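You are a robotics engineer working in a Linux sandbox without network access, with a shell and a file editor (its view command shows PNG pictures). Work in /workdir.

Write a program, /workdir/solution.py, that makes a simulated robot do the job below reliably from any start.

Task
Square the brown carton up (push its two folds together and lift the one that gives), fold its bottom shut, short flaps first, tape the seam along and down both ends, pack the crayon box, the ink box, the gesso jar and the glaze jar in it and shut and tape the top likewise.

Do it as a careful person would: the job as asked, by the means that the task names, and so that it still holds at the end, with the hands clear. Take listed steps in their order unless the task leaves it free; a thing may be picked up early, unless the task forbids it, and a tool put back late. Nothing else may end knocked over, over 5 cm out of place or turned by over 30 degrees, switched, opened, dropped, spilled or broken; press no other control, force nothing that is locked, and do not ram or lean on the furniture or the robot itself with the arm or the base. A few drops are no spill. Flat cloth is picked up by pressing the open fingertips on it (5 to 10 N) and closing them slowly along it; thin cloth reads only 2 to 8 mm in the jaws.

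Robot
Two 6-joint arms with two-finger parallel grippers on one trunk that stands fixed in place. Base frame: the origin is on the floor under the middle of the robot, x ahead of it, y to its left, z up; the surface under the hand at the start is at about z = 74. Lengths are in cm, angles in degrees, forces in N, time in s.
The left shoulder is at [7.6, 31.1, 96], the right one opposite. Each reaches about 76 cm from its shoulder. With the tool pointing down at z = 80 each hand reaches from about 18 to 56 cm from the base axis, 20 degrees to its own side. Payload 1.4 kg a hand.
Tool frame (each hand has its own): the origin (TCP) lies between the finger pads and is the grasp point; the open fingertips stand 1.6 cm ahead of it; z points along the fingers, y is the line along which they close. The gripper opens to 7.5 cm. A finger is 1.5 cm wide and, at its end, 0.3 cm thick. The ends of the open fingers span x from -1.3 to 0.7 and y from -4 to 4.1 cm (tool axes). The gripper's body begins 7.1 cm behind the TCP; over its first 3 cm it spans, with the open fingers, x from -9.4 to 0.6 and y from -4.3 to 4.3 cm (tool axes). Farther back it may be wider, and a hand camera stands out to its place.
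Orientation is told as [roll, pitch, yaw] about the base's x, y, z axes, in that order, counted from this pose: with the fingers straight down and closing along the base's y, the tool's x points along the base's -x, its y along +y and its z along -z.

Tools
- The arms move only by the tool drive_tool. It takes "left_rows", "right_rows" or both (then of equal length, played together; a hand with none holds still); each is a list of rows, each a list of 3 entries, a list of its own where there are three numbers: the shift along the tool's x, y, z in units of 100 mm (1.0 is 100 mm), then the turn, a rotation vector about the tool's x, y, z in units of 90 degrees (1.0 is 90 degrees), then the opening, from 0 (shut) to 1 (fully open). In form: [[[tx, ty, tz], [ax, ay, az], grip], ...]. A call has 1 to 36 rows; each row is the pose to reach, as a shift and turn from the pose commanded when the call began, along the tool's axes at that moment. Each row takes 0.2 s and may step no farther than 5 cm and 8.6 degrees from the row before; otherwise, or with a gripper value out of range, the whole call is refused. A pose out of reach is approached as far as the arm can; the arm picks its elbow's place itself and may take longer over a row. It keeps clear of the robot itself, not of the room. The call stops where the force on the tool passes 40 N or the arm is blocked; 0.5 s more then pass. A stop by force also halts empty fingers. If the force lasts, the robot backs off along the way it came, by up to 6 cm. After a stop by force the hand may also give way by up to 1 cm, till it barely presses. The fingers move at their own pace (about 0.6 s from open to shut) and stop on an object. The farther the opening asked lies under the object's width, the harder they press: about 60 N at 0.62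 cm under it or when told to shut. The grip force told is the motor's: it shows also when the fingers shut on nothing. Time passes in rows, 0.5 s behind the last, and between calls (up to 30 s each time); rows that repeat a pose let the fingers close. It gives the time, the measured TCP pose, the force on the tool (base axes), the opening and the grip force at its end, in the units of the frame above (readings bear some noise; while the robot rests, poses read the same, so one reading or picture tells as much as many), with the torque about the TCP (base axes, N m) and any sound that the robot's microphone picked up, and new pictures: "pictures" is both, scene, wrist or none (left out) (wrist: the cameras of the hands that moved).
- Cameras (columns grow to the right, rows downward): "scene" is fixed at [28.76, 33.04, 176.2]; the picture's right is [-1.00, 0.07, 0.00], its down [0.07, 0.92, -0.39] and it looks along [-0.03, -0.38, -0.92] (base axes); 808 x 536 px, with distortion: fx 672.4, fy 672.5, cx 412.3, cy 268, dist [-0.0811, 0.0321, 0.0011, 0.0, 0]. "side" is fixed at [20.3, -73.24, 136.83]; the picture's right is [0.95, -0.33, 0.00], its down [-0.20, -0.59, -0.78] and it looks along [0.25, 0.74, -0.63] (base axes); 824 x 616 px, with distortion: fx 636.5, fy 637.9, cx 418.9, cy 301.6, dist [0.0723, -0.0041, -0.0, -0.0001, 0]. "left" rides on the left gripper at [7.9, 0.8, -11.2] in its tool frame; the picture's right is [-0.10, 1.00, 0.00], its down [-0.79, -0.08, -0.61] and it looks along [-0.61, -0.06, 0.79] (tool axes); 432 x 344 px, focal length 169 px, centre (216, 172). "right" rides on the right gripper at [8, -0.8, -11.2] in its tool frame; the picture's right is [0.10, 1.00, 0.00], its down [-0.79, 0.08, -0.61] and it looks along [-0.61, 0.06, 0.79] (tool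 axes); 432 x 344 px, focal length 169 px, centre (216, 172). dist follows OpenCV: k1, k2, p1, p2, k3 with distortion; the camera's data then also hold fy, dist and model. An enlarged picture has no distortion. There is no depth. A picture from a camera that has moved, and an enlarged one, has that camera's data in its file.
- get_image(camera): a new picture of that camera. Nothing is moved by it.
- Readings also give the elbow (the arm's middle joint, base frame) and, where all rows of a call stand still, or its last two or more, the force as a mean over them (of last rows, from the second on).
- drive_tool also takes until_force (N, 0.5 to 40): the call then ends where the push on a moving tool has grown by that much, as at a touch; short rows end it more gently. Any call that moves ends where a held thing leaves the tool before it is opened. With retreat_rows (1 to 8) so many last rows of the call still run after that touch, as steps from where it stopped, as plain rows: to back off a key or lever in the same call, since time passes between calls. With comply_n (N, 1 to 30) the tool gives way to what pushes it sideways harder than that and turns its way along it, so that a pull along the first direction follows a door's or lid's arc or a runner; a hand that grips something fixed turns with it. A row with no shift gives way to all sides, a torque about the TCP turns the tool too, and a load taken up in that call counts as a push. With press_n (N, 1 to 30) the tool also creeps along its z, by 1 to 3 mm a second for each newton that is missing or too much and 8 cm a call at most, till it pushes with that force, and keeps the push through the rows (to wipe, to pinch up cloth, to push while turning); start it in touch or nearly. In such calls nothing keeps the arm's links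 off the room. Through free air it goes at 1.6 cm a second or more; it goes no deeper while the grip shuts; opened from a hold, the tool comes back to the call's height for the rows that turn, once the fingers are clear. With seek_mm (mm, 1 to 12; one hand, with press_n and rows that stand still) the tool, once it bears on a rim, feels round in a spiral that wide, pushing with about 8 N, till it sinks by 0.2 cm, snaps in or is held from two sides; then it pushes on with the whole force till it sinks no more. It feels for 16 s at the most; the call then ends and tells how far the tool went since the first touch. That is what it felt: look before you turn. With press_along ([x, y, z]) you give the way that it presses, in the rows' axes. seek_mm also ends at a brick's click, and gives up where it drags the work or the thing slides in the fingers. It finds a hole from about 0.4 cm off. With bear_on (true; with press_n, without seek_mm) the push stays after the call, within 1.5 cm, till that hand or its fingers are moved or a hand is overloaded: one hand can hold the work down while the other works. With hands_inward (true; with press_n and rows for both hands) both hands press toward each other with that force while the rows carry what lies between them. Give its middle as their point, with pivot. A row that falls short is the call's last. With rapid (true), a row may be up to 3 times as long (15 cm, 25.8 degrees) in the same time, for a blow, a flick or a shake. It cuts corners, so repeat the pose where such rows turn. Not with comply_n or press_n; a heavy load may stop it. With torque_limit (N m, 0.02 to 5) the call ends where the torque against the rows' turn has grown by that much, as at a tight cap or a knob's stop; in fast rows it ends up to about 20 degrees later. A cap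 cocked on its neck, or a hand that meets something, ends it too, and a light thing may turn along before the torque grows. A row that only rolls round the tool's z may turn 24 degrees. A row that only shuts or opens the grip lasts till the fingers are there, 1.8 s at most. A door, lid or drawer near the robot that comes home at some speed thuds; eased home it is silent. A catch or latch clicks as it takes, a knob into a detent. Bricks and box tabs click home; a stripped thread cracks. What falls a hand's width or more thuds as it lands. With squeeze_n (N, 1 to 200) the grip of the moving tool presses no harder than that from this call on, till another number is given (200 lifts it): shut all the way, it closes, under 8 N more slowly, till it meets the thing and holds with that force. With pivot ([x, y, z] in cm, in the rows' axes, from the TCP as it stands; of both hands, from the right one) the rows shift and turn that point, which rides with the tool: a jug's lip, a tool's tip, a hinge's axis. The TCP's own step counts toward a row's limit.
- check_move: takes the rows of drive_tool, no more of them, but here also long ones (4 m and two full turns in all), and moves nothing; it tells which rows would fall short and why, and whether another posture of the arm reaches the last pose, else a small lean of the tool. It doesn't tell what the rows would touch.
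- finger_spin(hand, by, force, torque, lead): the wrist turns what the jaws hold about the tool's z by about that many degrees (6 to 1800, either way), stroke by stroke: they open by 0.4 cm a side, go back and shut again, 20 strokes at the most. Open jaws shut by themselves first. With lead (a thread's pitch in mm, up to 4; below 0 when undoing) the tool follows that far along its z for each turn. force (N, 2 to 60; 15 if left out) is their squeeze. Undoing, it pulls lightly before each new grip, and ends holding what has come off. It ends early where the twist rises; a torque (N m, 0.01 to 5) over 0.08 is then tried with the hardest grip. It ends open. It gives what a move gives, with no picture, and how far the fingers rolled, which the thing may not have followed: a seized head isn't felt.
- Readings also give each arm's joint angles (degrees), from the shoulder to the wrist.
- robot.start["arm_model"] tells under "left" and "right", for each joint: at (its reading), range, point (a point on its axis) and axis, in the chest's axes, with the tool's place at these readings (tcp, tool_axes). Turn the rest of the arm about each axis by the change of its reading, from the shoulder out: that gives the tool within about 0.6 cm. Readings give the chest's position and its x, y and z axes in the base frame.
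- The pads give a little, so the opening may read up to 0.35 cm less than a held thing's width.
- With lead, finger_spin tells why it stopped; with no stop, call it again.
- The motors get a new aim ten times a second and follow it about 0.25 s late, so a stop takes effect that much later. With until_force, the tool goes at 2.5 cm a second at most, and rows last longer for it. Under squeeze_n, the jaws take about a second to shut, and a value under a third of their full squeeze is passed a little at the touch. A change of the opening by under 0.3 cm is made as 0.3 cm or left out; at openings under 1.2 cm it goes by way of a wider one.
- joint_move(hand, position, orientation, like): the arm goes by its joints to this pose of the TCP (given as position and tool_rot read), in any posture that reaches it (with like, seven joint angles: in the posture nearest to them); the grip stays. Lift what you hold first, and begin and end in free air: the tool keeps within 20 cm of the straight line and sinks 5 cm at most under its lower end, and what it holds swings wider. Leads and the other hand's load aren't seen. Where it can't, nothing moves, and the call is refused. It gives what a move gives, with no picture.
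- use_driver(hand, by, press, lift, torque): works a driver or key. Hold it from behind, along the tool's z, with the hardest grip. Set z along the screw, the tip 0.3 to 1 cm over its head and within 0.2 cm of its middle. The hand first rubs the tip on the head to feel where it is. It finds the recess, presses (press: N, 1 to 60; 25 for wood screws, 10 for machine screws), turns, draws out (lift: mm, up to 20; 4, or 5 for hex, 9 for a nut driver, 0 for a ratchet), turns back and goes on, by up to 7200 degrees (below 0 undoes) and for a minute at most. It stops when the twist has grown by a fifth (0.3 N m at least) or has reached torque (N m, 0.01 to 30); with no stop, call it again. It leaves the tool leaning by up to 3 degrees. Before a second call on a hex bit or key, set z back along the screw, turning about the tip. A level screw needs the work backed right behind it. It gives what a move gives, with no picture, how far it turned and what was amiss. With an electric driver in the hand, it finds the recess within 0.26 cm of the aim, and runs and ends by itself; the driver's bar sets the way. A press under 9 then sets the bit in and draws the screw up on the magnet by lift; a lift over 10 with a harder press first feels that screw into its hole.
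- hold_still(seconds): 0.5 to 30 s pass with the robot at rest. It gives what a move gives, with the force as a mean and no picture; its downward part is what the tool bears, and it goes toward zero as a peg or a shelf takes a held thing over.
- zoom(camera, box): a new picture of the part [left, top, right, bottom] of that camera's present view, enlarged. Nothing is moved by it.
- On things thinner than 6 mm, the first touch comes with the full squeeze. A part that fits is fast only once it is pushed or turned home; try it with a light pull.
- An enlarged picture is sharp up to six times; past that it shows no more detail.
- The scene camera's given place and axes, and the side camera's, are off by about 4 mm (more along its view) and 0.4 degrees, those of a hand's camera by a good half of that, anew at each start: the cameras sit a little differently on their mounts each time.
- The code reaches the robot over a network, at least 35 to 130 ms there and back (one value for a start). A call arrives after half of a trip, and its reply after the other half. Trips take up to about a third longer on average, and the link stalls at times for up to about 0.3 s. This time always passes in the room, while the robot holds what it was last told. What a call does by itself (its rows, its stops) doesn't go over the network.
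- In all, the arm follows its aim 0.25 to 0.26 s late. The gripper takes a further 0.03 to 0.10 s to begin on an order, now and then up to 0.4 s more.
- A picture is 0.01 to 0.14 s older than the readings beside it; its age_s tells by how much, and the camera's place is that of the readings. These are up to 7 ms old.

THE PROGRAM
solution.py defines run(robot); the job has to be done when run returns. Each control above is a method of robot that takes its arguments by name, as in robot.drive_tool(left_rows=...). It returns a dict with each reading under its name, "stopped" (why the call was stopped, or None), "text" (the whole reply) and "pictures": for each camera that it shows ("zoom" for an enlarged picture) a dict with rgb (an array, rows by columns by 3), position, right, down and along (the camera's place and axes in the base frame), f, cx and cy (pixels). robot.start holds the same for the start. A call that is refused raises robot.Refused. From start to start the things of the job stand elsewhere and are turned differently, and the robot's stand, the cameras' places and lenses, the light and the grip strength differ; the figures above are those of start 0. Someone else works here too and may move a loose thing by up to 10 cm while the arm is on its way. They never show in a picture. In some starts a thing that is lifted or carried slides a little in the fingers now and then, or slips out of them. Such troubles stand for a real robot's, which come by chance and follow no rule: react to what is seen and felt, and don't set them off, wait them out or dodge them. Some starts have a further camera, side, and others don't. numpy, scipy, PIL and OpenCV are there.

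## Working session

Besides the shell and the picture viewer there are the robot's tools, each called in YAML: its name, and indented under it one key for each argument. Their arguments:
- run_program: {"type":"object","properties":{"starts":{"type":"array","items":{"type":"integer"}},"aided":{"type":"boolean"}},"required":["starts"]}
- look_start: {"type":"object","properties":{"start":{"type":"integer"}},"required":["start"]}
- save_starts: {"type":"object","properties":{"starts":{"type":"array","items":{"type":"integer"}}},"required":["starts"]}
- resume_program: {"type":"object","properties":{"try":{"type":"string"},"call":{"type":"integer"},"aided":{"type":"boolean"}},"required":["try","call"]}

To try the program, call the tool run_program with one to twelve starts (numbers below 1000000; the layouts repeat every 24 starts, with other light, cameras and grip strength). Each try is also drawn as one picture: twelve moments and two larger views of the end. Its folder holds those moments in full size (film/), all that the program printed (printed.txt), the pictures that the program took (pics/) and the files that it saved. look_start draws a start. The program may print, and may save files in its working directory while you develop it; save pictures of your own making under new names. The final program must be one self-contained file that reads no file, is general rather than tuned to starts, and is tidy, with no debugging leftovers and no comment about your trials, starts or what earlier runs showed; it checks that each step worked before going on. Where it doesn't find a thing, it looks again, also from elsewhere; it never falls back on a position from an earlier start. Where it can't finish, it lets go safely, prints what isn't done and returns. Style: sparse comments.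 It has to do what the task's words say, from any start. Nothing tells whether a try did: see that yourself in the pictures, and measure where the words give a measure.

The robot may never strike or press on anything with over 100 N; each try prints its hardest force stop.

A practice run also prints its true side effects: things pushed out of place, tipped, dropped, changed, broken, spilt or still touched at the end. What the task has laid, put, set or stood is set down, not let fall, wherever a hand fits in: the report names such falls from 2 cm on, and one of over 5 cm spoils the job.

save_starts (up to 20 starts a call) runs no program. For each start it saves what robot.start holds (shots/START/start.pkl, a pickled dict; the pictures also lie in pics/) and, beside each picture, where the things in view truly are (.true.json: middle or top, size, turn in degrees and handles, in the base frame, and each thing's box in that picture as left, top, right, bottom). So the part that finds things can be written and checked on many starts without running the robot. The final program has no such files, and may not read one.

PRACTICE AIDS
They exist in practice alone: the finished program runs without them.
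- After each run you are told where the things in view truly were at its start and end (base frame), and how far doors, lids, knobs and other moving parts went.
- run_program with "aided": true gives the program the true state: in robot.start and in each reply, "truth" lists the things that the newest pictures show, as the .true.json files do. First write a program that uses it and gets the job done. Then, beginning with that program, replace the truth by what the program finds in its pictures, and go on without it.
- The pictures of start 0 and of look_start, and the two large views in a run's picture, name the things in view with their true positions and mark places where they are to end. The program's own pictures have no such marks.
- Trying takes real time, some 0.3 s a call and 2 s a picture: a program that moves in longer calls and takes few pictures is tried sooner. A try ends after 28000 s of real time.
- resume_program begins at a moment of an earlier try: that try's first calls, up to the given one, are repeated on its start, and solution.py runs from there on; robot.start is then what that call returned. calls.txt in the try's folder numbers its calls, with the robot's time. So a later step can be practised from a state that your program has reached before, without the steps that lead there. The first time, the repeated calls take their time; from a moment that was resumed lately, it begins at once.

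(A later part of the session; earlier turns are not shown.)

View /workdir/tmp/m1.png

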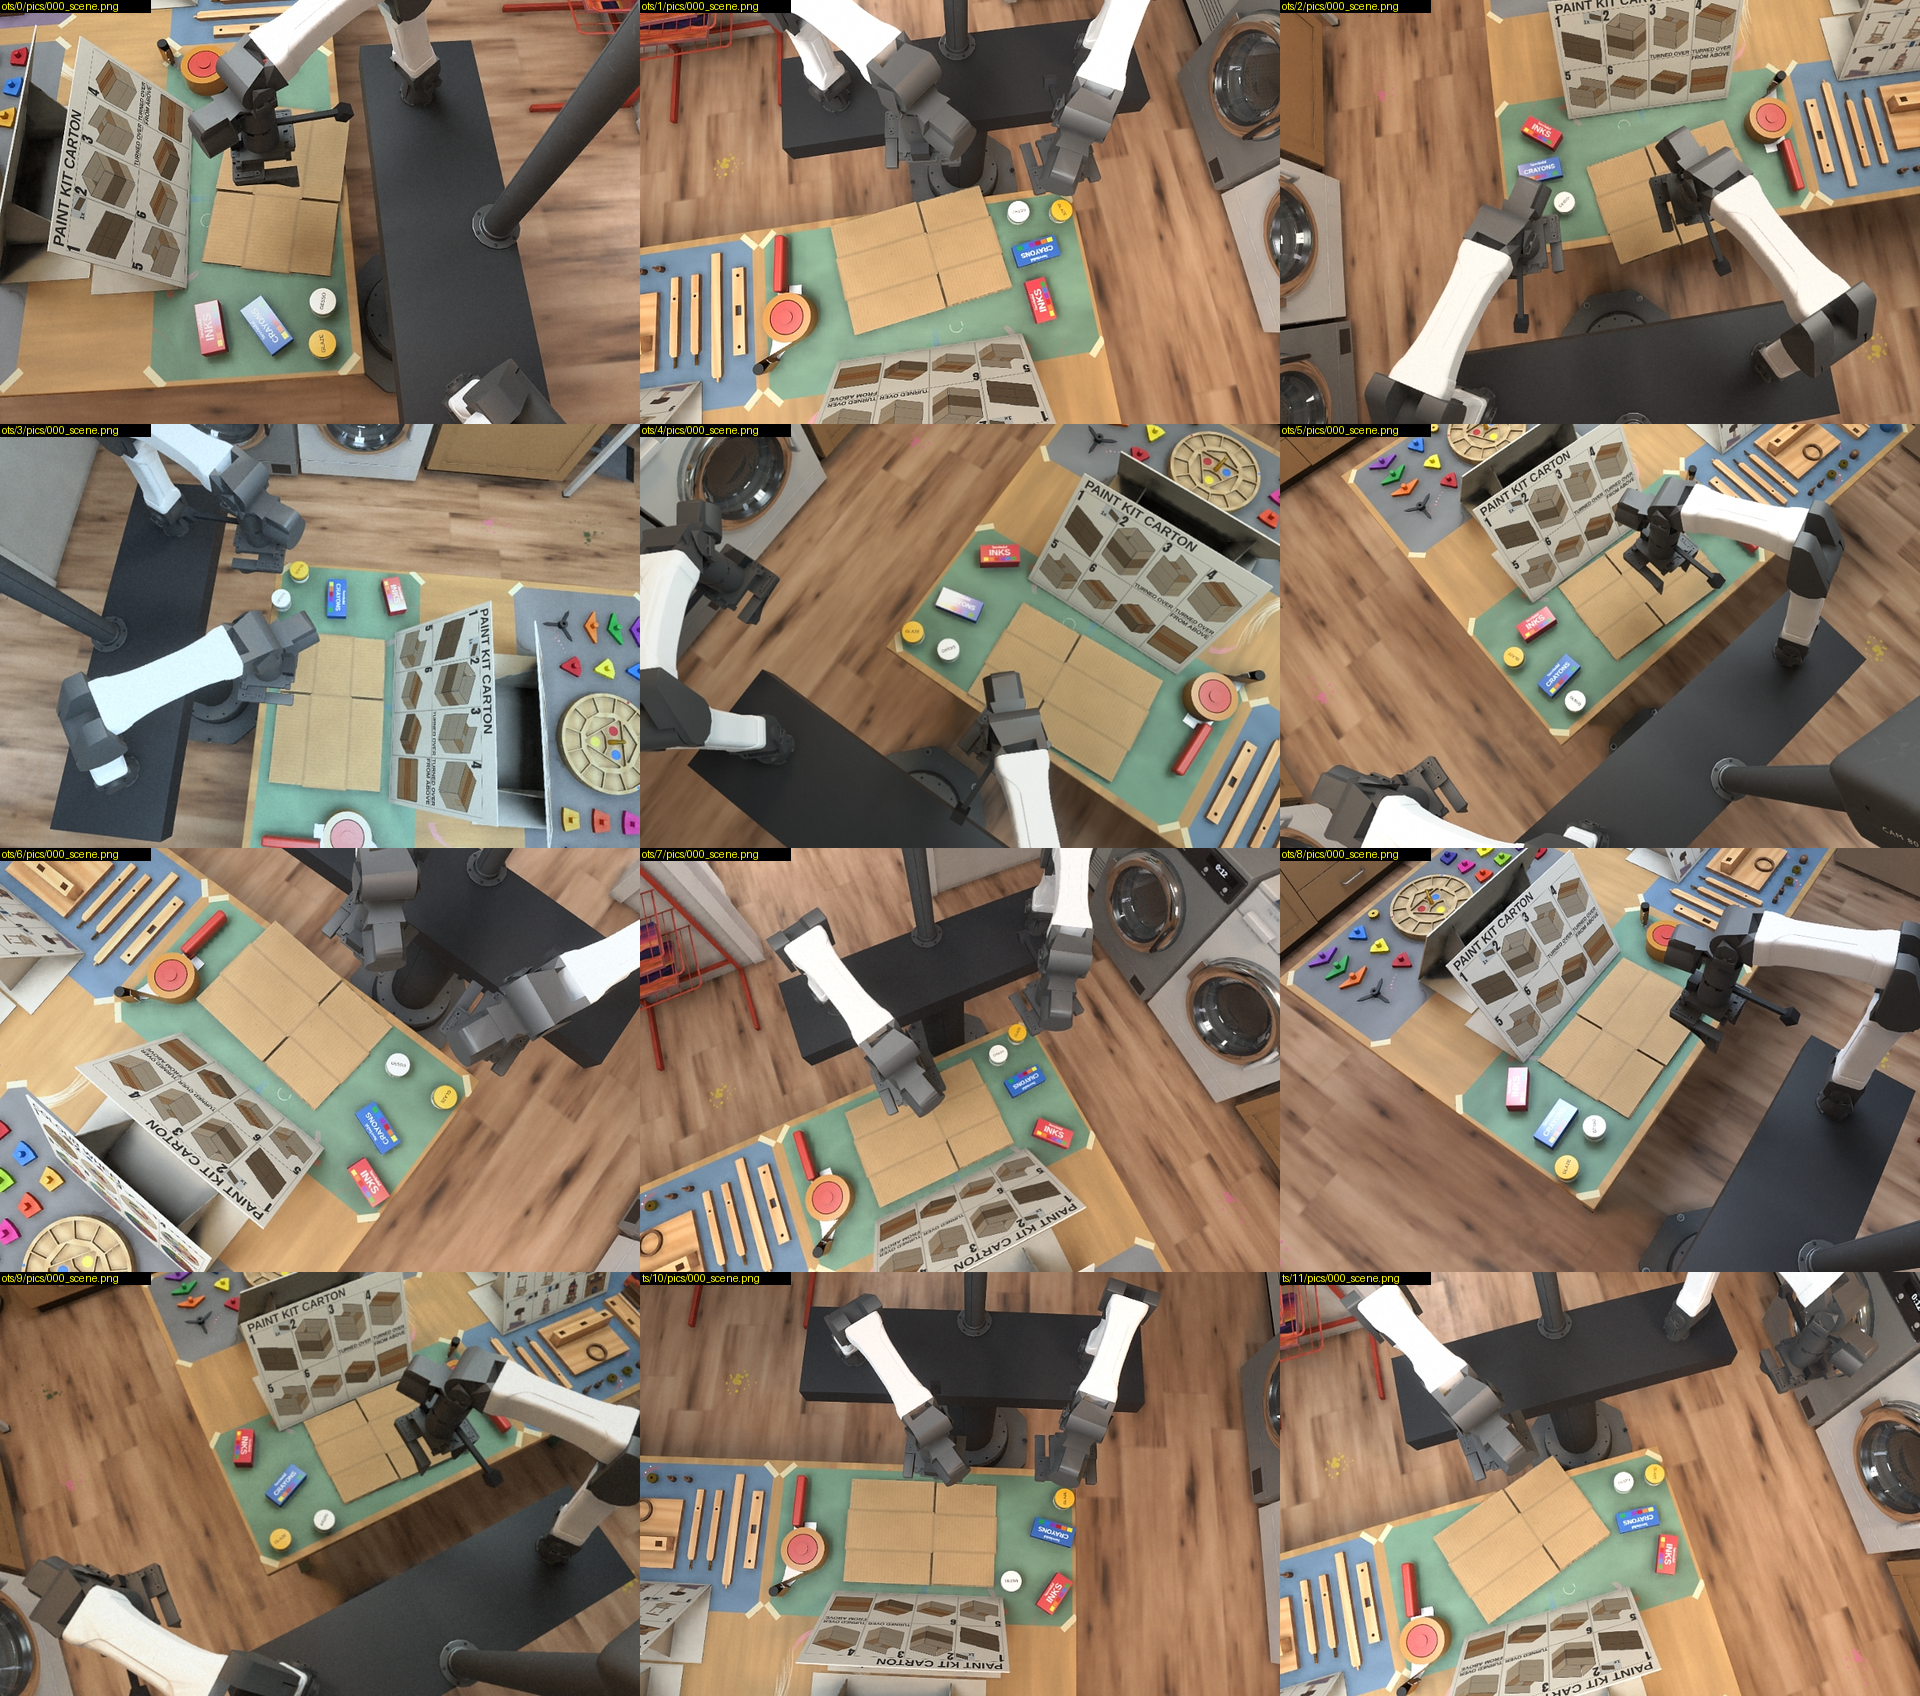

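View /workdir/tmp/m2.png

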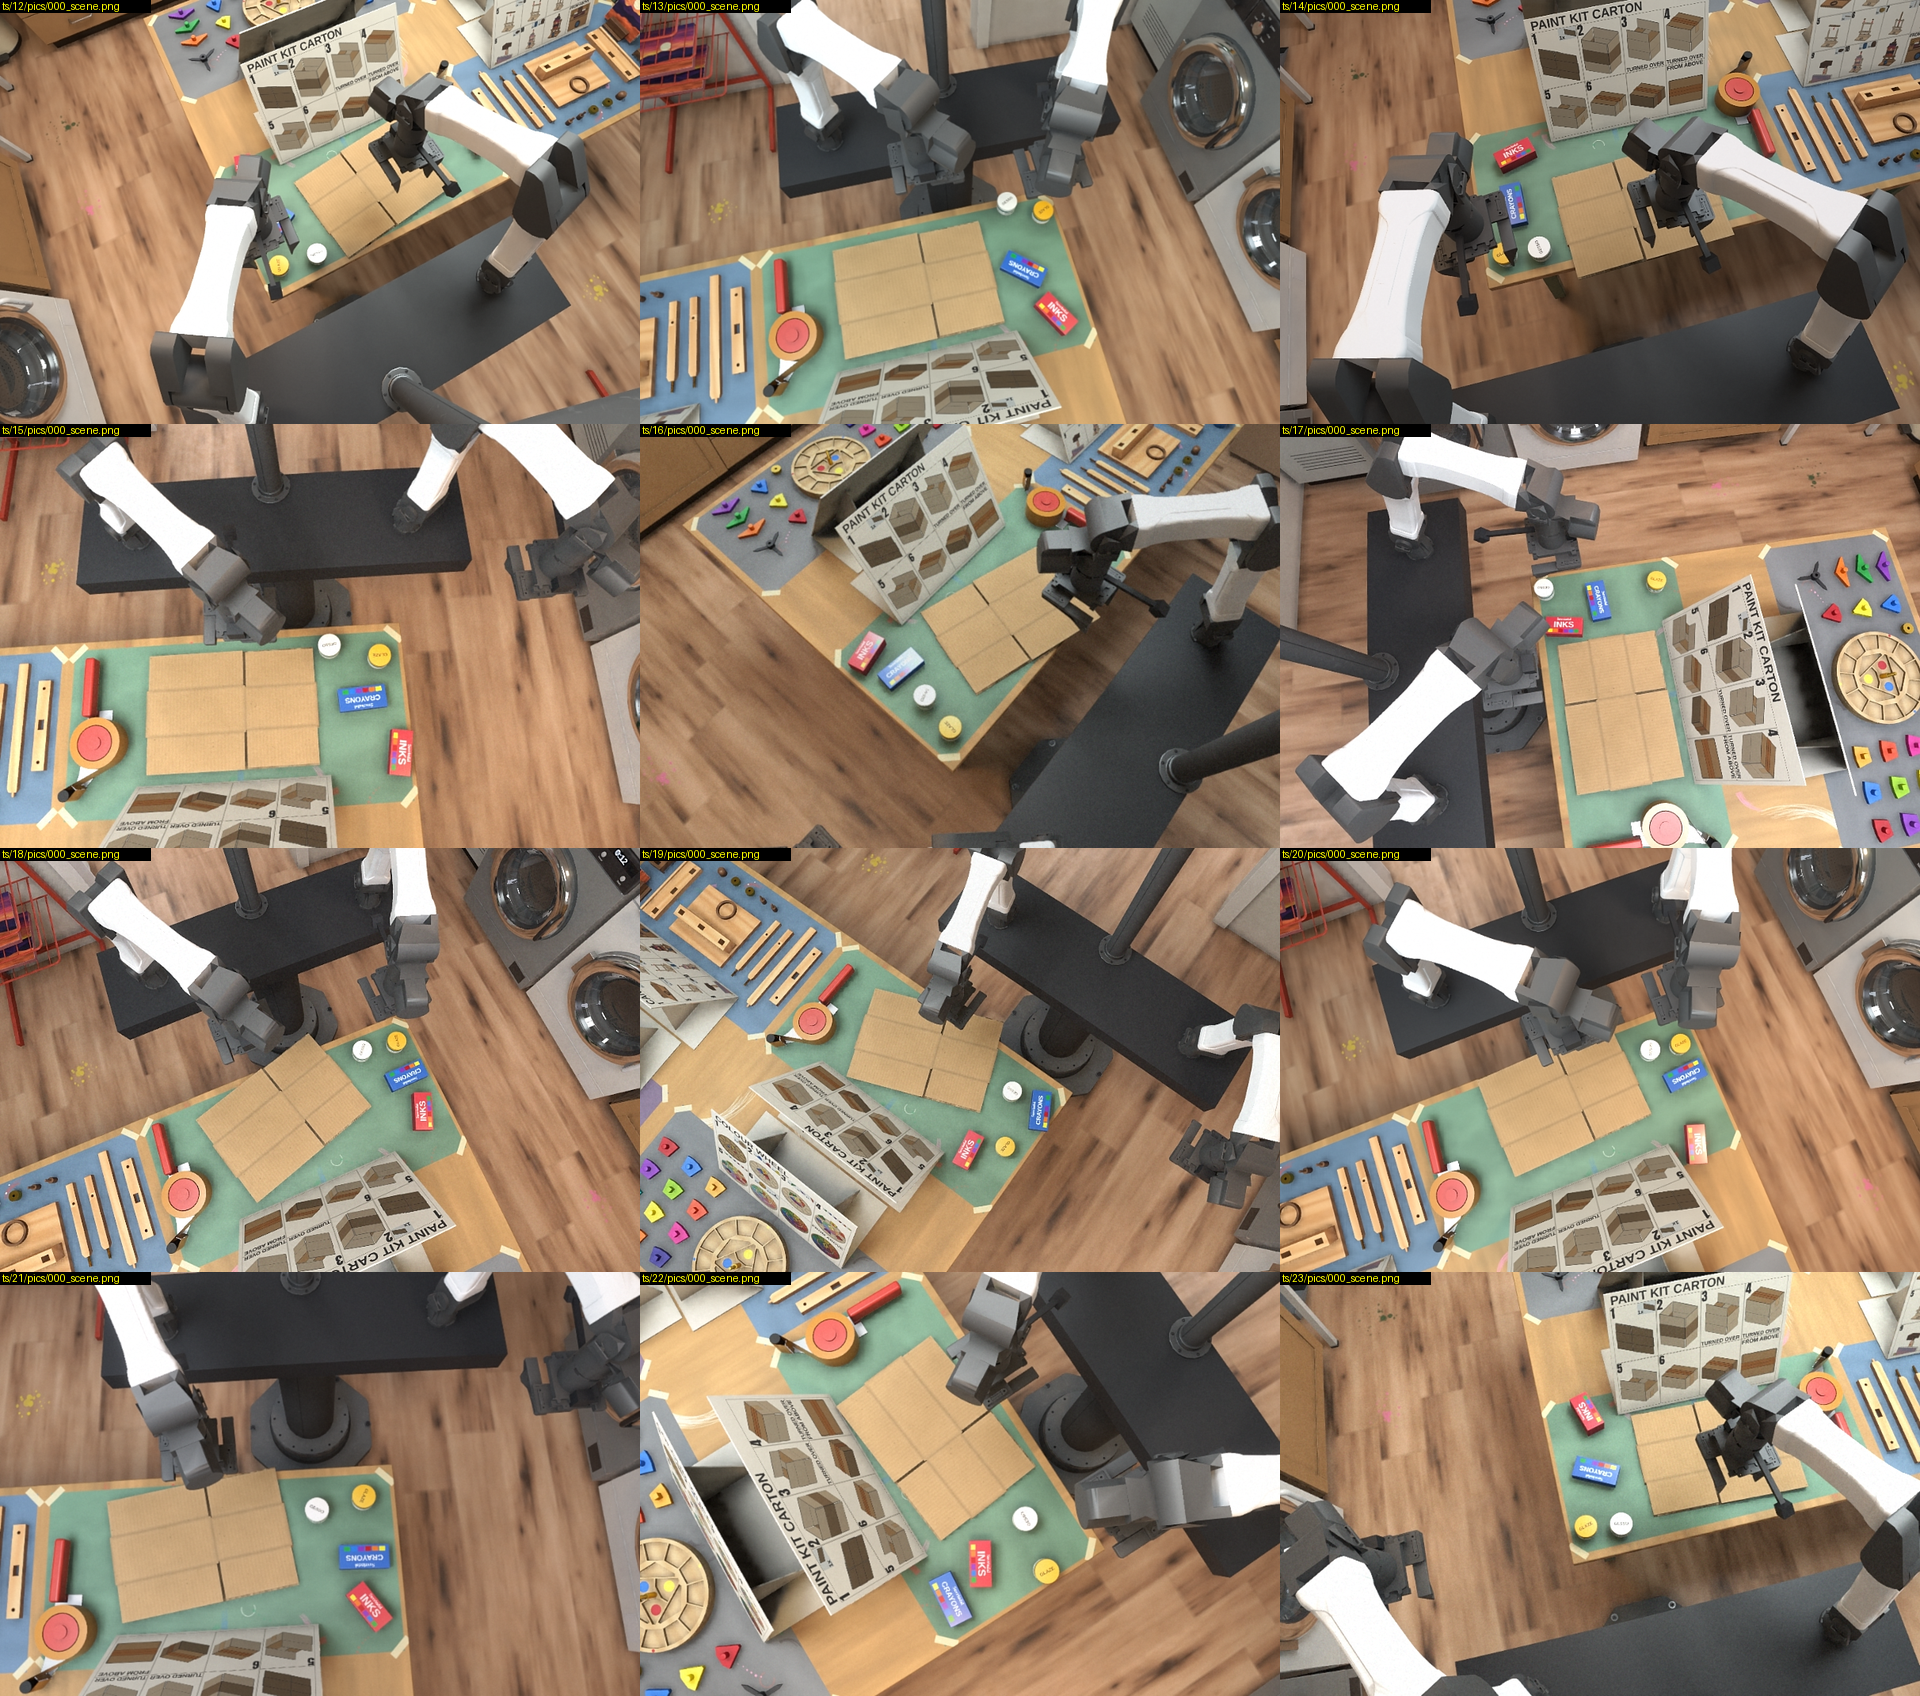

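View /workdir/tmp/m3.png

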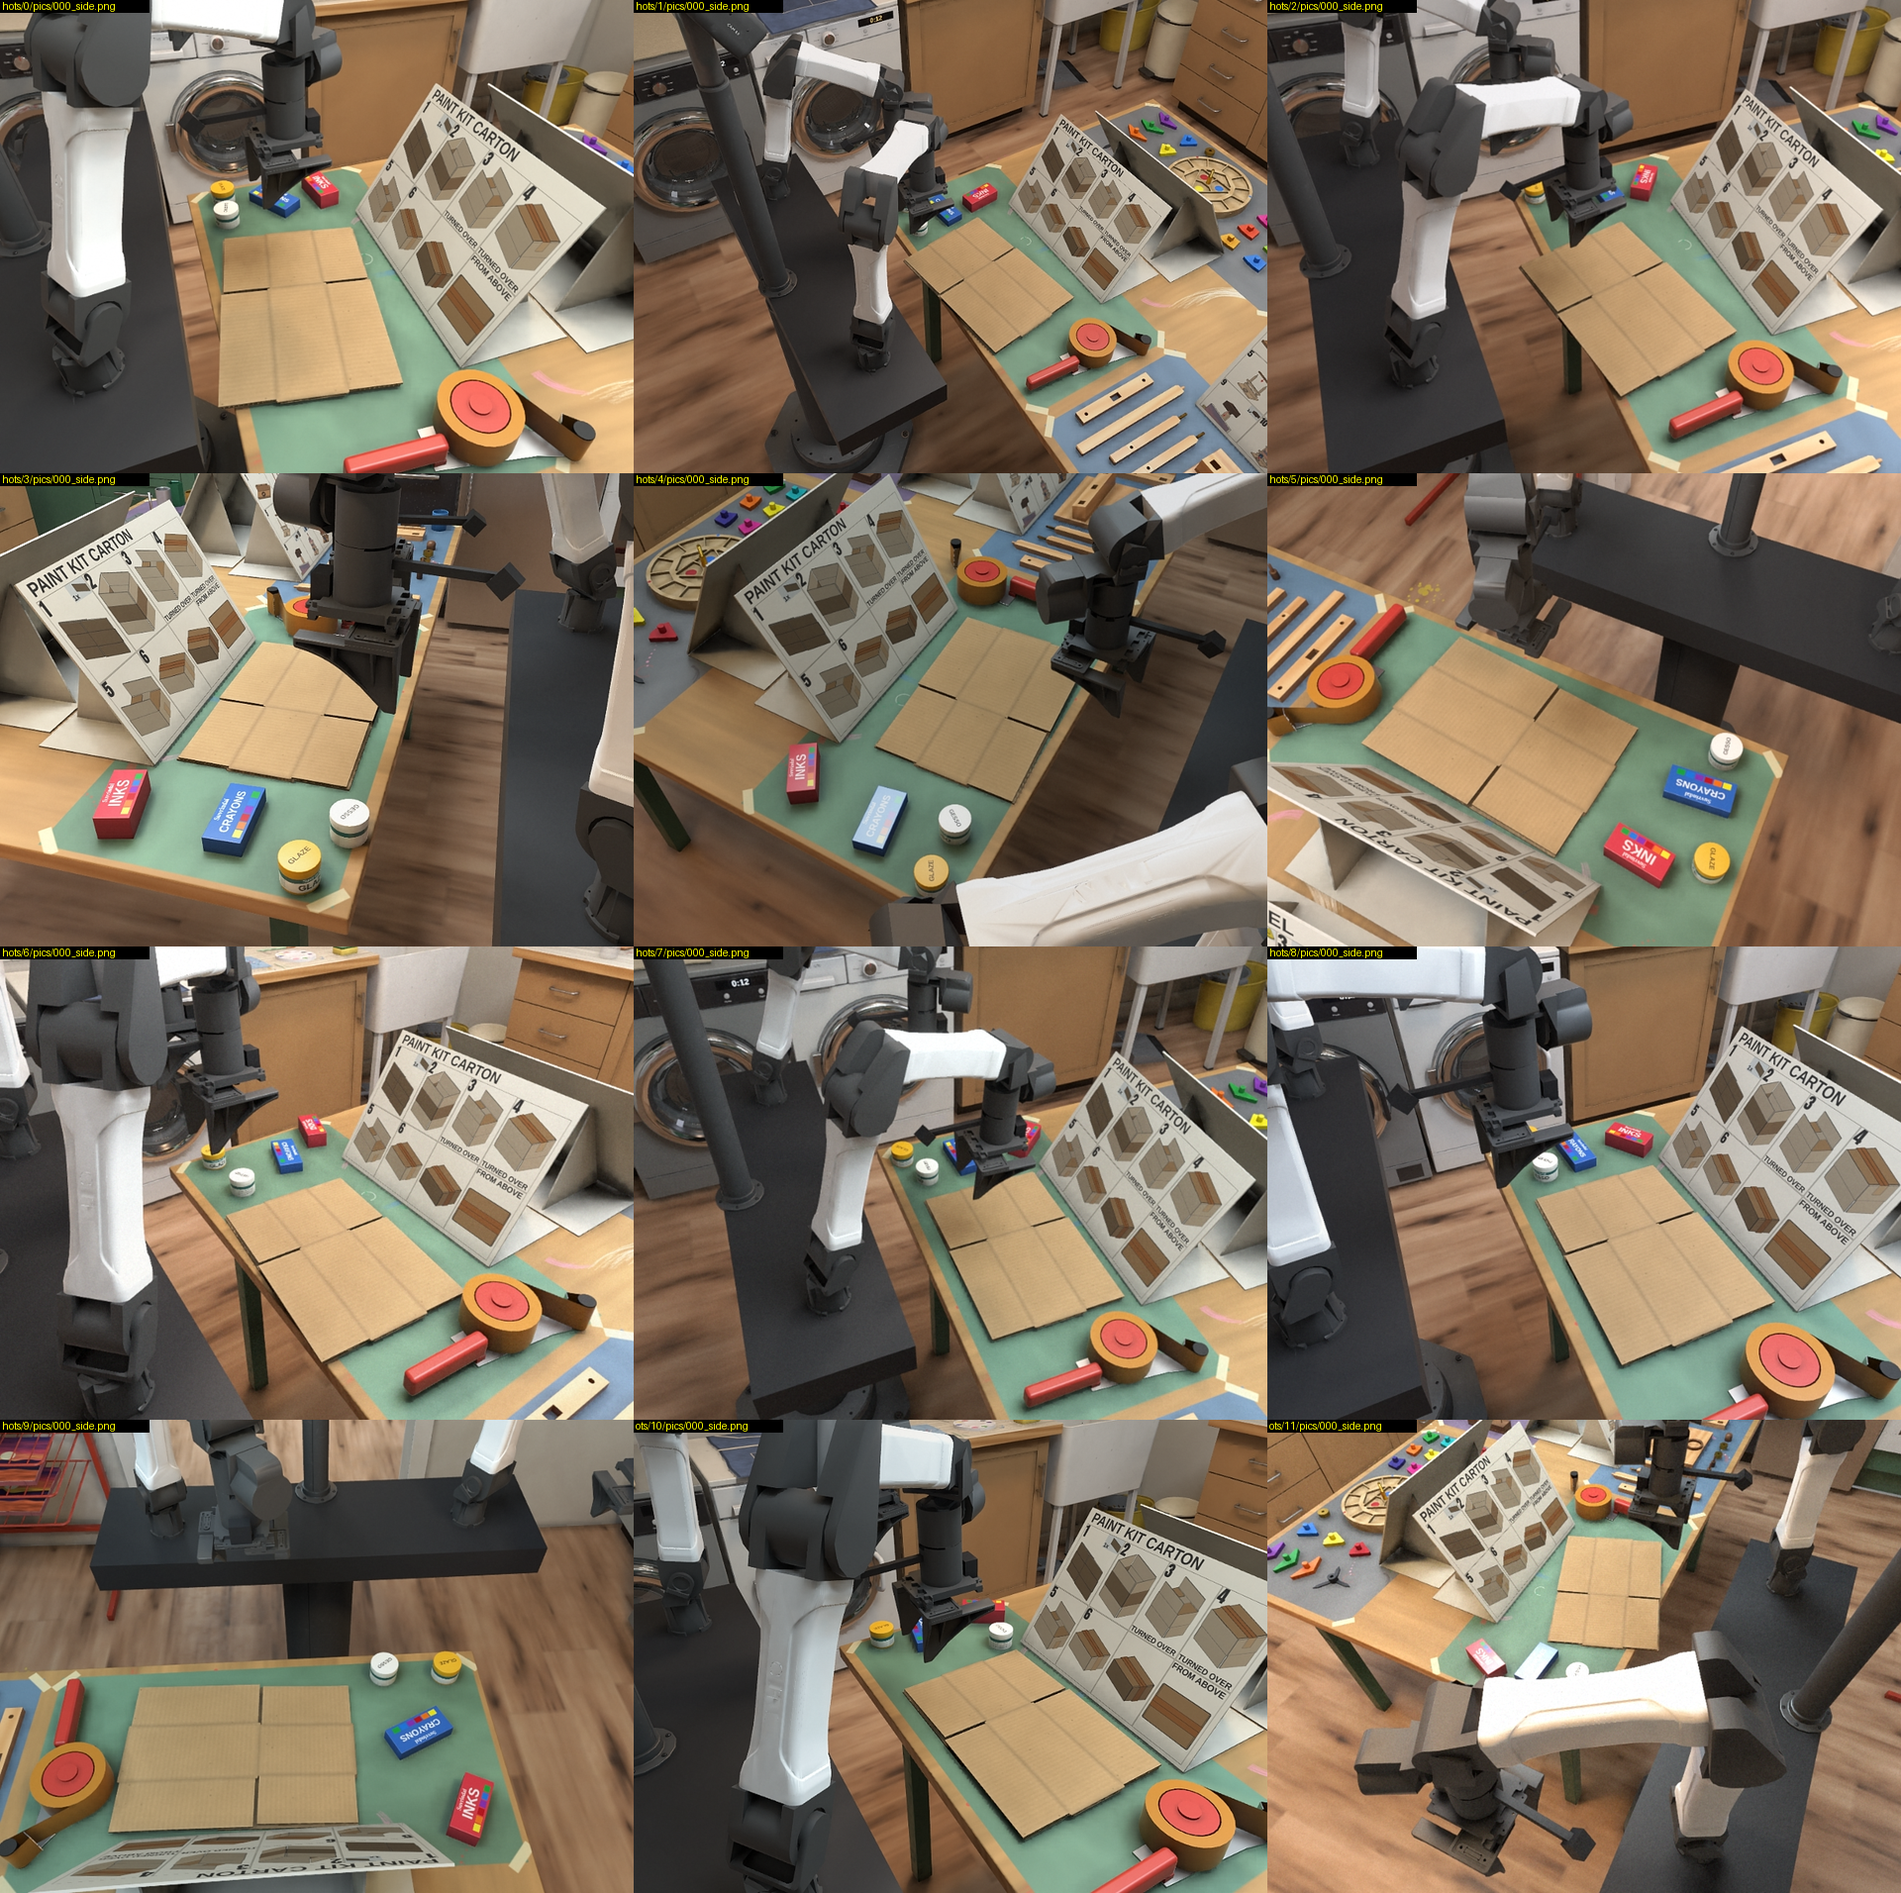

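```bash
cd /workdir; python3 - <<'E'
import json,glob,pickle
names=set()
for s in range(24):
    T={}
    for f in glob.glob(f'shots/{s}/pics/*.true.json'):
        for t in json.load(open(f))['things']:
            T.setdefault(t['name'],t)
    names|=set(T)
    st=pickle.load(open(f'shots/{s}/start.pkl','rb'))
    c=T['brown carton']
    print(s,'carton',c['centre'],c['size'],c['yaw'],'|',*[ (n.split()[0],T[n]['centre'][:2],T[n]['yaw']) for n in ['crayon box','ink box','gesso jar','glaze jar'] if n in T])
    print('    L',st['left_position'],'R',st['right_position'],'scene',st['pictures']['scene']['position'],st['pictures']['scene']['f'],st['pictures']['scene']['rgb'].shape,st['pictures']['scene']['model'], 'side' in st['pictures'] and st['pictures']['side']['position'], st['chest position'])
print(names)
E
```

```text
0 carton [36.8, -9.0, 74.2] [22.0, 10.1, 0.4] -101.0 | ('crayon', [38.8, 12.9], -56.0) ('ink', [49.2, 12.9], -81.0) ('gesso', [27.9, 9.6], -103.0) ('glaze', [28.5, 17.4], -85.0)
    L [25.37, 46.63, 100.66] R [31.6, -10.78, 95.38] scene [ 28.76  33.04 176.2 ] 672.4 (536, 808, 3) radial [ 20.3  -73.24 136.83] [-0.0, 0.0, 96.0]Traceback (most recent call last):
  File "<stdin>", line 10, in <module>
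KeyError: 'brown carton'
```

```bash
cd /workdir; cat > solution.py <<'E'
import numpy as np
def run(robot):
    print([m for m in dir(robot) if not m.startswith('_')])
    print(robot.start.get('truth'))
    r=robot.zoom(camera='side', box=[440,60,800,480])
    print(r['text'])
    r=robot.zoom(camera='side', box=[430,450,800,616])
    r=robot.zoom(camera='side', box=[270,440,540,560])
    r=robot.drive_tool(right_rows=[[[0,0,-0.2],[0,0,0],1]]*3, pictures='both')
    print(r['text'])
    print({k:v for k,v in r.items() if k not in('pictures','text')})
    r=robot.check_move(right_rows=[[[0,3,0],[0,0,0],1],[[0,3,0],[1,0,0],1]])
    print(r)
E
```

```text
(no output)
```

run_program:
  starts: [0]
  aided: true

```text
start 0: the program ran to its end; ended at 2 s after 5 calls; force stops 0; side effects: none; picture: runs/003_start0/film.png
truly, at the start (base frame, cm): brown carton middle [36.8, -9.0, 74.2], turned -101.0 degrees; crayon box middle [38.8, 12.9, 75.2], turned -56.0 degrees; brown carton inside top [32.4, -8.2, 82.3], turned -101.0 degrees; ink box middle [49.2, 12.9, 75.8], turned -81.0 degrees; gesso jar middle [27.9, 9.6, 76.0], turned -103.0 degrees; glaze jar middle [28.5, 17.4, 76.0], turned -85.0 degrees; brown carton left bottom flap middle [28.7, -4.4, 74.8], turned to 0.0 degrees (shut 90.0, open 0.0); brown carton front bottom flap middle [27.8, -7.3, 74.2], turned to 0.0 degrees (shut 90.0, open 0.0); brown carton left wall middle [37.3, -6.0, 74.8], turned to 2.0 degrees (shut 90.0, open 0.0); brown carton back bottom flap middle [24.9, -23.0, 75.1], turned to 0.0 degrees (shut 90.0, open 0.0); brown carton back wall middle [33.8, -24.7, 75.1], turned to 178.0 degrees (shut 90.0, open 0.0); brown carton left top flap middle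 [45.9, -7.6, 74.8], turned to 0.0 degrees (shut 90.0, open 0.0); brown carton front top flap middle [45.8, -10.7, 74.2], turned to 0.0 degrees (shut 90.0, open 0.0); brown carton right bottom flap middle [24.7, -26.0, 74.5], turned to -0.0 degrees (shut 90.0, open 0.0); brown carton right wall middle [33.3, -27.7, 74.5], turned to 2.0 degrees (shut 90.0, open 0.0); brown carton back top flap middle [42.8, -26.4, 75.1], turned to 0.0 degrees (shut 90.0, open 0.0)
truly, at the end (base frame, cm): brown carton middle [36.8, -9.0, 74.2], turned -101.0 degrees; crayon box middle [38.8, 12.9, 75.2], turned -56.0 degrees; brown carton inside top [32.4, -8.2, 82.3], turned -101.0 degrees; ink box middle [49.2, 12.9, 75.8], turned -81.0 degrees; gesso jar middle [27.9, 9.6, 76.0], turned -103.0 degrees; glaze jar middle [28.5, 17.4, 76.0], turned -85.0 degrees; brown carton left bottom flap middle [28.7, -4.4, 74.8], turned to 0.0 degrees (shut 90.0, open 0.0); brown carton front bottom flap middle [27.8, -7.3, 74.2], turned to 0.0 degrees (shut 90.0, open 0.0); brown carton left wall middle [37.3, -6.0, 74.8], turned to 2.0 degrees (shut 90.0, open 0.0); brown carton back bottom flap middle [24.9, -23.0, 75.1], turned to 0.0 degrees (shut 90.0, open 0.0); brown carton back wall middle [33.8, -24.7, 75.1], turned to 178.0 degrees (shut 90.0, open 0.0); brown carton left top flap middle [45.9, -7.6, 74.8], turned to 0.0 degrees (shut 90.0, open 0.0); brown carton front top flap middle [45.8, -10.7, 74.2], turned to 0.0 degrees (shut 90.0, open 0.0); brown carton right bottom flap middle [24.7, -26.0, 74.5], turned to -0.0 degrees (shut 90.0, open 0.0); brown carton right wall middle [33.3, -27.7, 74.5], turned to 2.0 degrees (shut 90.0, open 0.0); brown carton back top flap middle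 [42.8, -26.4, 75.1], turned to 0.0 degrees (shut 90.0, open 0.0)
truly, parts that move: brown carton left bottom flap turns from 90 (shut) to 0 (open) degrees: 0 at the start, 0 to 0 on the way, 0 at the end; brown carton front bottom flap turns from 90 (shut) to 0 (open) degrees: 0 at the start, 0 to 0 on the way, 0 at the end; brown carton left wall turns from 90 (shut) to 0 (open) degrees: 2 at the start, 2 to 2 on the way, 2 at the end; brown carton back bottom flap turns from 90 (shut) to 0 (open) degrees: 0 at the start, 0 to 0 on the way, 0 at the end; brown carton back wall turns from 90 (shut) to 0 (open) degrees: 178 at the start, 178 to 178 on the way, 178 at the end; brown carton left top flap turns from 90 (shut) to 0 (open) degrees: 0 at the start, 0 to 0 on the way, 0 at the end; brown carton front top flap turns from 90 (shut) to 0 (open) degrees: 0 at the start, 0 to 0 on the way, 0 at the end; brown carton right bottom flap turns from 90 (shut) to 0 (open) degrees: -0 at the start, -0 to -0 on the way, -0 at the end
0}, {'name': 'ink box', 'centre': [49.2, 12.9, 75.8], 'size': [9.5, 4.5, 3.6], 'yaw': -81.0, 'tilt': 0, 'foot_top_z': [74.0, 77.6]}, {'name': 'gesso jar', 'centre': [27.9, 9.6, 76.0], 'size': [5.0, 5.0, 4.0], 'yaw': -103.0, 'tilt': 0, 'foot_top_z': [74.0, 78.0]}, {'name': 'glaze jar', 'centre': [28.5, 17.4, 76.0], 'size': [5.0, 5.0, 4.0], 'yaw': -85.0, 'tilt': 0, 'foot_top_z': [74.0, 78.0]}, {'name': 'brown carton left bottom flap', 'centre': [28.7, -4.4, 74.8], 'handles': [[25.1, -6.3, 74.9]], 'moves': 'turns', 'axis': [-0.18, -0.98, 0.03], 'pivot': [32.7, -5.2, 74.8], 'now': 0.0, 'shut_open': [90.0, 0.0]}, {'name': 'brown carton front bottom flap', 'centre': [27.8, -7.3, 74.2], 'handles': [[25.3, -3.2, 74.2]], 'moves': 'turns', 'axis': [0.18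, 0.98, 0.0], 'pivot': [31.8, -8.0, 74.2], 'now': 0.0, 'shut_open': [90.0, 0.0]}, {'name': 'brown carton left wall', 'centre': [37.3, -6.0, 74.8], 'moves': 'turns', 'axis': [-0.98, 0.18, 0.0], 'pivot': [35.9, -13.9, 74.9], 'now': 2.0, 'shut_open': [90.0, 0.0]}, {'name': 'brown carton back bottom flap', 'centre': [24.9, -23.0, 75.1], 'handles': [[21.0, -25.9, 75.1]], 'moves': 'turns', 'axis': [-0.18, -0.98, 0.0], 'pivot': [28.9, -23.8, 75.1], 'now': 0.0, 'shut_open': [90.0, 0.0]}, {'name': 'brown carton back wall', 'centre': [33.8, -24.7, 75.1], 'moves': 'turns', 'axis': [-0.98, 0.18, 0.0], 'pivot': [31.8, -35.5, 74.9], 'now': 178.0, 'shut_open': [90.0, 0.0]}, {'name': 'brown carton left top flap', 'centre': [45.9, -7.6, 74.8], 'handles': [[49.1, -8.2, 74.8]], 'moves': 'turns', 'axis': [0.18, 0.98, -0.03], 'pivot': [41.9, -6.9, 74.8], 'now': 0.0, 'shut_open': [90.0, 0.0]}, {'name': 'brown carton front top flap', 'centre': [45.8, -10.7, 74.2], 'handles': [[48.9, -11.3, 74.2]], 'moves': 'turns', 'axis': [-0.18, -0.98, 0.0], 'pivot': [41.8, -9.9, 74.2], 'now': 0.0, 'shut_open': [90.0, 0.0]}, {'name': 'brown carton right bottom flap', 'centre': [24.7, -26.0, 74.5], 'handles': [[22.0, -22.9, 74.4]], 'moves': 'turns', 'axis': [0.18, 0.98, -0.03], 'pivot': [28.7, -26.8, 74.5], 'now': -0.0, 'shut_open': [90.0, 0.0]}, {'name': 'brown carton right wall', 'centre': [33.3, -27.7, 74.5], 'moves': 'turns', 'axis': [-0.98, 0.18, 0.0], 'pivot': [34.8, -19.8, 74.3], 'now': 2.0, 'shut_open': [90.0, 0.0]}, {'name': 'brown carton back top flap', 'centre': [42.8, -26.4, 75.1], 'handles': [[46.0, -27.0, 75.1]], 'moves': 'turns', 'axis': [0.18, 0.98, 0.0], 'pivot': [38.8, -25.6, 75.1], 'now': 0.0, 'shut_open': [90.0, 0.0]}], 'pictures': {}}
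```

```bash
cd /workdir; ls -R runs | head -50; cat runs/003_start0/calls.txt; cut -c1-1500 runs/003_start0/printed.txt | grep -v "^\[{'name" | head -80
```

```text
runs:
003_start0

runs/003_start0:
calls.txt
film
film.png
pics
printed.txt
solution.py

runs/003_start0/film:
00_0s.png
01_0s.png
02_0s.png
03_1s.png
04_1s.png
05_1s.png
06_1s.png
07_1s.png
08_1s.png
09_2s.png
10_2s.png
11_2s.png

runs/003_start0/pics:
000_left.json
000_left.png
000_right.json
000_right.png
000_scene.json
000_scene.png
000_side.json
000_side.png
001_zoom.json
001_zoom.png
002_zoom.json
002_zoom.png
003_zoom.json
003_zoom.png
004_right.json
004_right.png
004_scene.json
004_scene.png
1 0.1 s zoom
2 0.2 s zoom
3 0.3 s zoom
4 1.5 s drive_tool
5 1.6 s check_move
['Refused', 'start']
1.48 times; it has an f, cx and cy of its own
time: 1.5
left_position: [25.36, 46.65, 100.66]
left_tool_rot: [0.6, 0.0, 0.1]
left_contact_force: [-0.7, 0.2, 0.4]
left_mean force: [0.17, -0.54, -0.03]
left_torque: [0.01, 0.0, 0.0]
left_grip_width: 7.5
left_grasp_force: 0.0
left_joint angles: [-34.7, 3.8, 0.0, 94.6, 81.2, 90.5, -34.7]
left_elbow: [9.08, 32.11, 122.31]
right_position: [31.51, -10.66, 97.38]
right_tool_rot: [0.3, 0.0, 0.3]
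right_contact_force: [-0.4, -0.1, -0.8]
right_mean force: [0.03, -0.31, -0.34]
right_torque: [0.01, 0.02, 0.0]
right_grip_width: 7.5
right_grasp_force: 0.2
right_joint angles: [32.8, 18.5, 0.0, 84.4, 77.0, 89.7, 32.5]
right_elbow: [14.7, -24.4, 121.0]
right joints allow a turn about the tool's z of: [80.0, -160.0]
chest position: [-0.0, 0.0, 96.0]
chest axes: [[1.0, 0.0, 0.0], [0.0, 1.0, 0.0], [0.0, 0.0, 1.0]]
{'stopped': None, 'time': 1.5, 'left_position': [25.36, 46.65, 100.66], 'left_tool_rot': [0.6, 0.0, 0.1], 'left_contact_force': [-0.7, 0.2, 0.4], 'left_mean force': [0.17, -0.54, -0.03], 'left_torque': [0.01, 0.0, 0.0], 'left_grip_width': 7.5, 'left_grasp_force': 0.0, 'left_joint angles': [-34.7, 3.8, 0.0, 94.6, 81.2, 90.5, -34.7], 'left_elbow': [9.08, 32.11, 122.31], 'right_position': [31.51, -10.66, 97.38], 'right_tool_rot': [0.3, 0.0, 0.3], 'right_contact_force': [-0.4, -0.1, -0.8], 'right_mean force': [0.03, -0.31, -0.34], 'right_torque': [0.01, 0.02, 0.0], 'right_grip_width': 7.5, 'right_grasp_force': 0.2, 'right_joint angles': [32.8, 18.5, 0.0, 84.4, 77.0, 89.7, 32.5], 'right_elbow': [14.7, -24.4, 121.0], "right joints allow a turn about the tool's z of": [80.0, -160.0], 'chest position': [-0.0, 0.0, 96.0], 'chest axes': [[1.0, 0.0, 0.0], [0.0, 1.0, 0.0], [0.0, 0.0, 1.0]], 'truth': [{'name': 'brown carton', 'centre': [36.8, -9.0, 74.2], 'size': [22.0, 10.1, 0.4], 'yaw': -101.0, 'tilt': 0, 'foot_top_z': [74.0, 74.3]}, {'name': 'crayon box', 'centre': [38.8, 12.9, 75.2], 'size': [10.5, 5.0, 2.4], 'yaw': -56.0, 'tilt': 0, 'foot_top_z': [74.0, 76.4]}, {'name': 'brown carton inside', 'top': [32.4, -8.2, 82.3], 'size': [20.8, 14.8], 'yaw': -101.0}, {'name': 'ink box', 'centre': [49.2, 12.9, 75.8], 'size': [9.5, 4.5, 3.6], 'yaw': -81.0, 'tilt': 0, 'foot_top_z': [74.0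, 77.6]}, {'name': 'gesso jar', 'centre': [27.9, 9.6, 76.0], 'size': [5.0, 5.0, 4.0], 'yaw': -103.0, 'tilt': 0, 
{'stopped': None, 'text': 'right hand would fall short: row 1, 2 (row 1: joint 4 at its end (1 is at the shoulder); short by 17.0 cm and 0.0 degrees; no clear posture reaches the last pose from here)', 'right hand would fall short': 'row 1, 2 (row 1: joint 4 at its end (1 is at the shoulder); short by 17.0 cm and 0.0 degrees; no clear posture reaches the last pose from here)', 'truth': [{'name': 'brown carton', 'centre': [36.8, -9.0, 74.2], 'size': [22.0, 10.1, 0.4], 'yaw': -101.0, 'tilt': 0, 'foot_top_z': [74.0, 74.3]}, {'name': 'crayon box', 'centre': [38.8, 12.9, 75.2], 'size': [10.5, 5.0, 2.4], 'yaw': -56.0, 'tilt': 0, 'foot_top_z': [74.0, 76.4]}, {'name': 'brown carton inside', 'top': [32.4, -8.2, 82.3], 'size': [20.8, 14.8], 'yaw': -101.0}, {'name': 'ink box', 'centre': [49.2, 12.9, 75.8], 'size': [9.5, 4.5, 3.6], 'yaw': -81.0, 'tilt': 0, 'foot_top_z': [74.0, 77.6]}, {'name': 'gesso jar', 'centre': [27.9, 9.6, 76.0], 'size': [5.0, 5.0, 4.0], 'yaw': -103.0, 'tilt': 0, 'foot_top_z': [74.0, 78.0]}, {'name': 'glaze jar', 'centre': [28.5, 17.4, 76.0], 'size': [5.0, 5.0, 4.0], 'yaw': -85.0, 'tilt': 0, 'foot_top_z': [74.0, 78.0]}, {'name': 'brown carton left bottom flap', 'centre': [28.7, -4.4, 74.8], 'handles': [[25.1, -6.3, 74.9]], 'moves': 'turns', 'axis': [-0.18, -0.98, 0.03], 'pivot': [32.7, -5.2, 74.8], 'now': 0.0, 'shut_open': [90.0, 0.0]}, {'name': 'brown carton front bottom flap', 'centre': [27.8, -7.3, 74.2], 'handles': [[25.3, -3.2, 74.2]], 'moves': 'turns', 'axis':
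```

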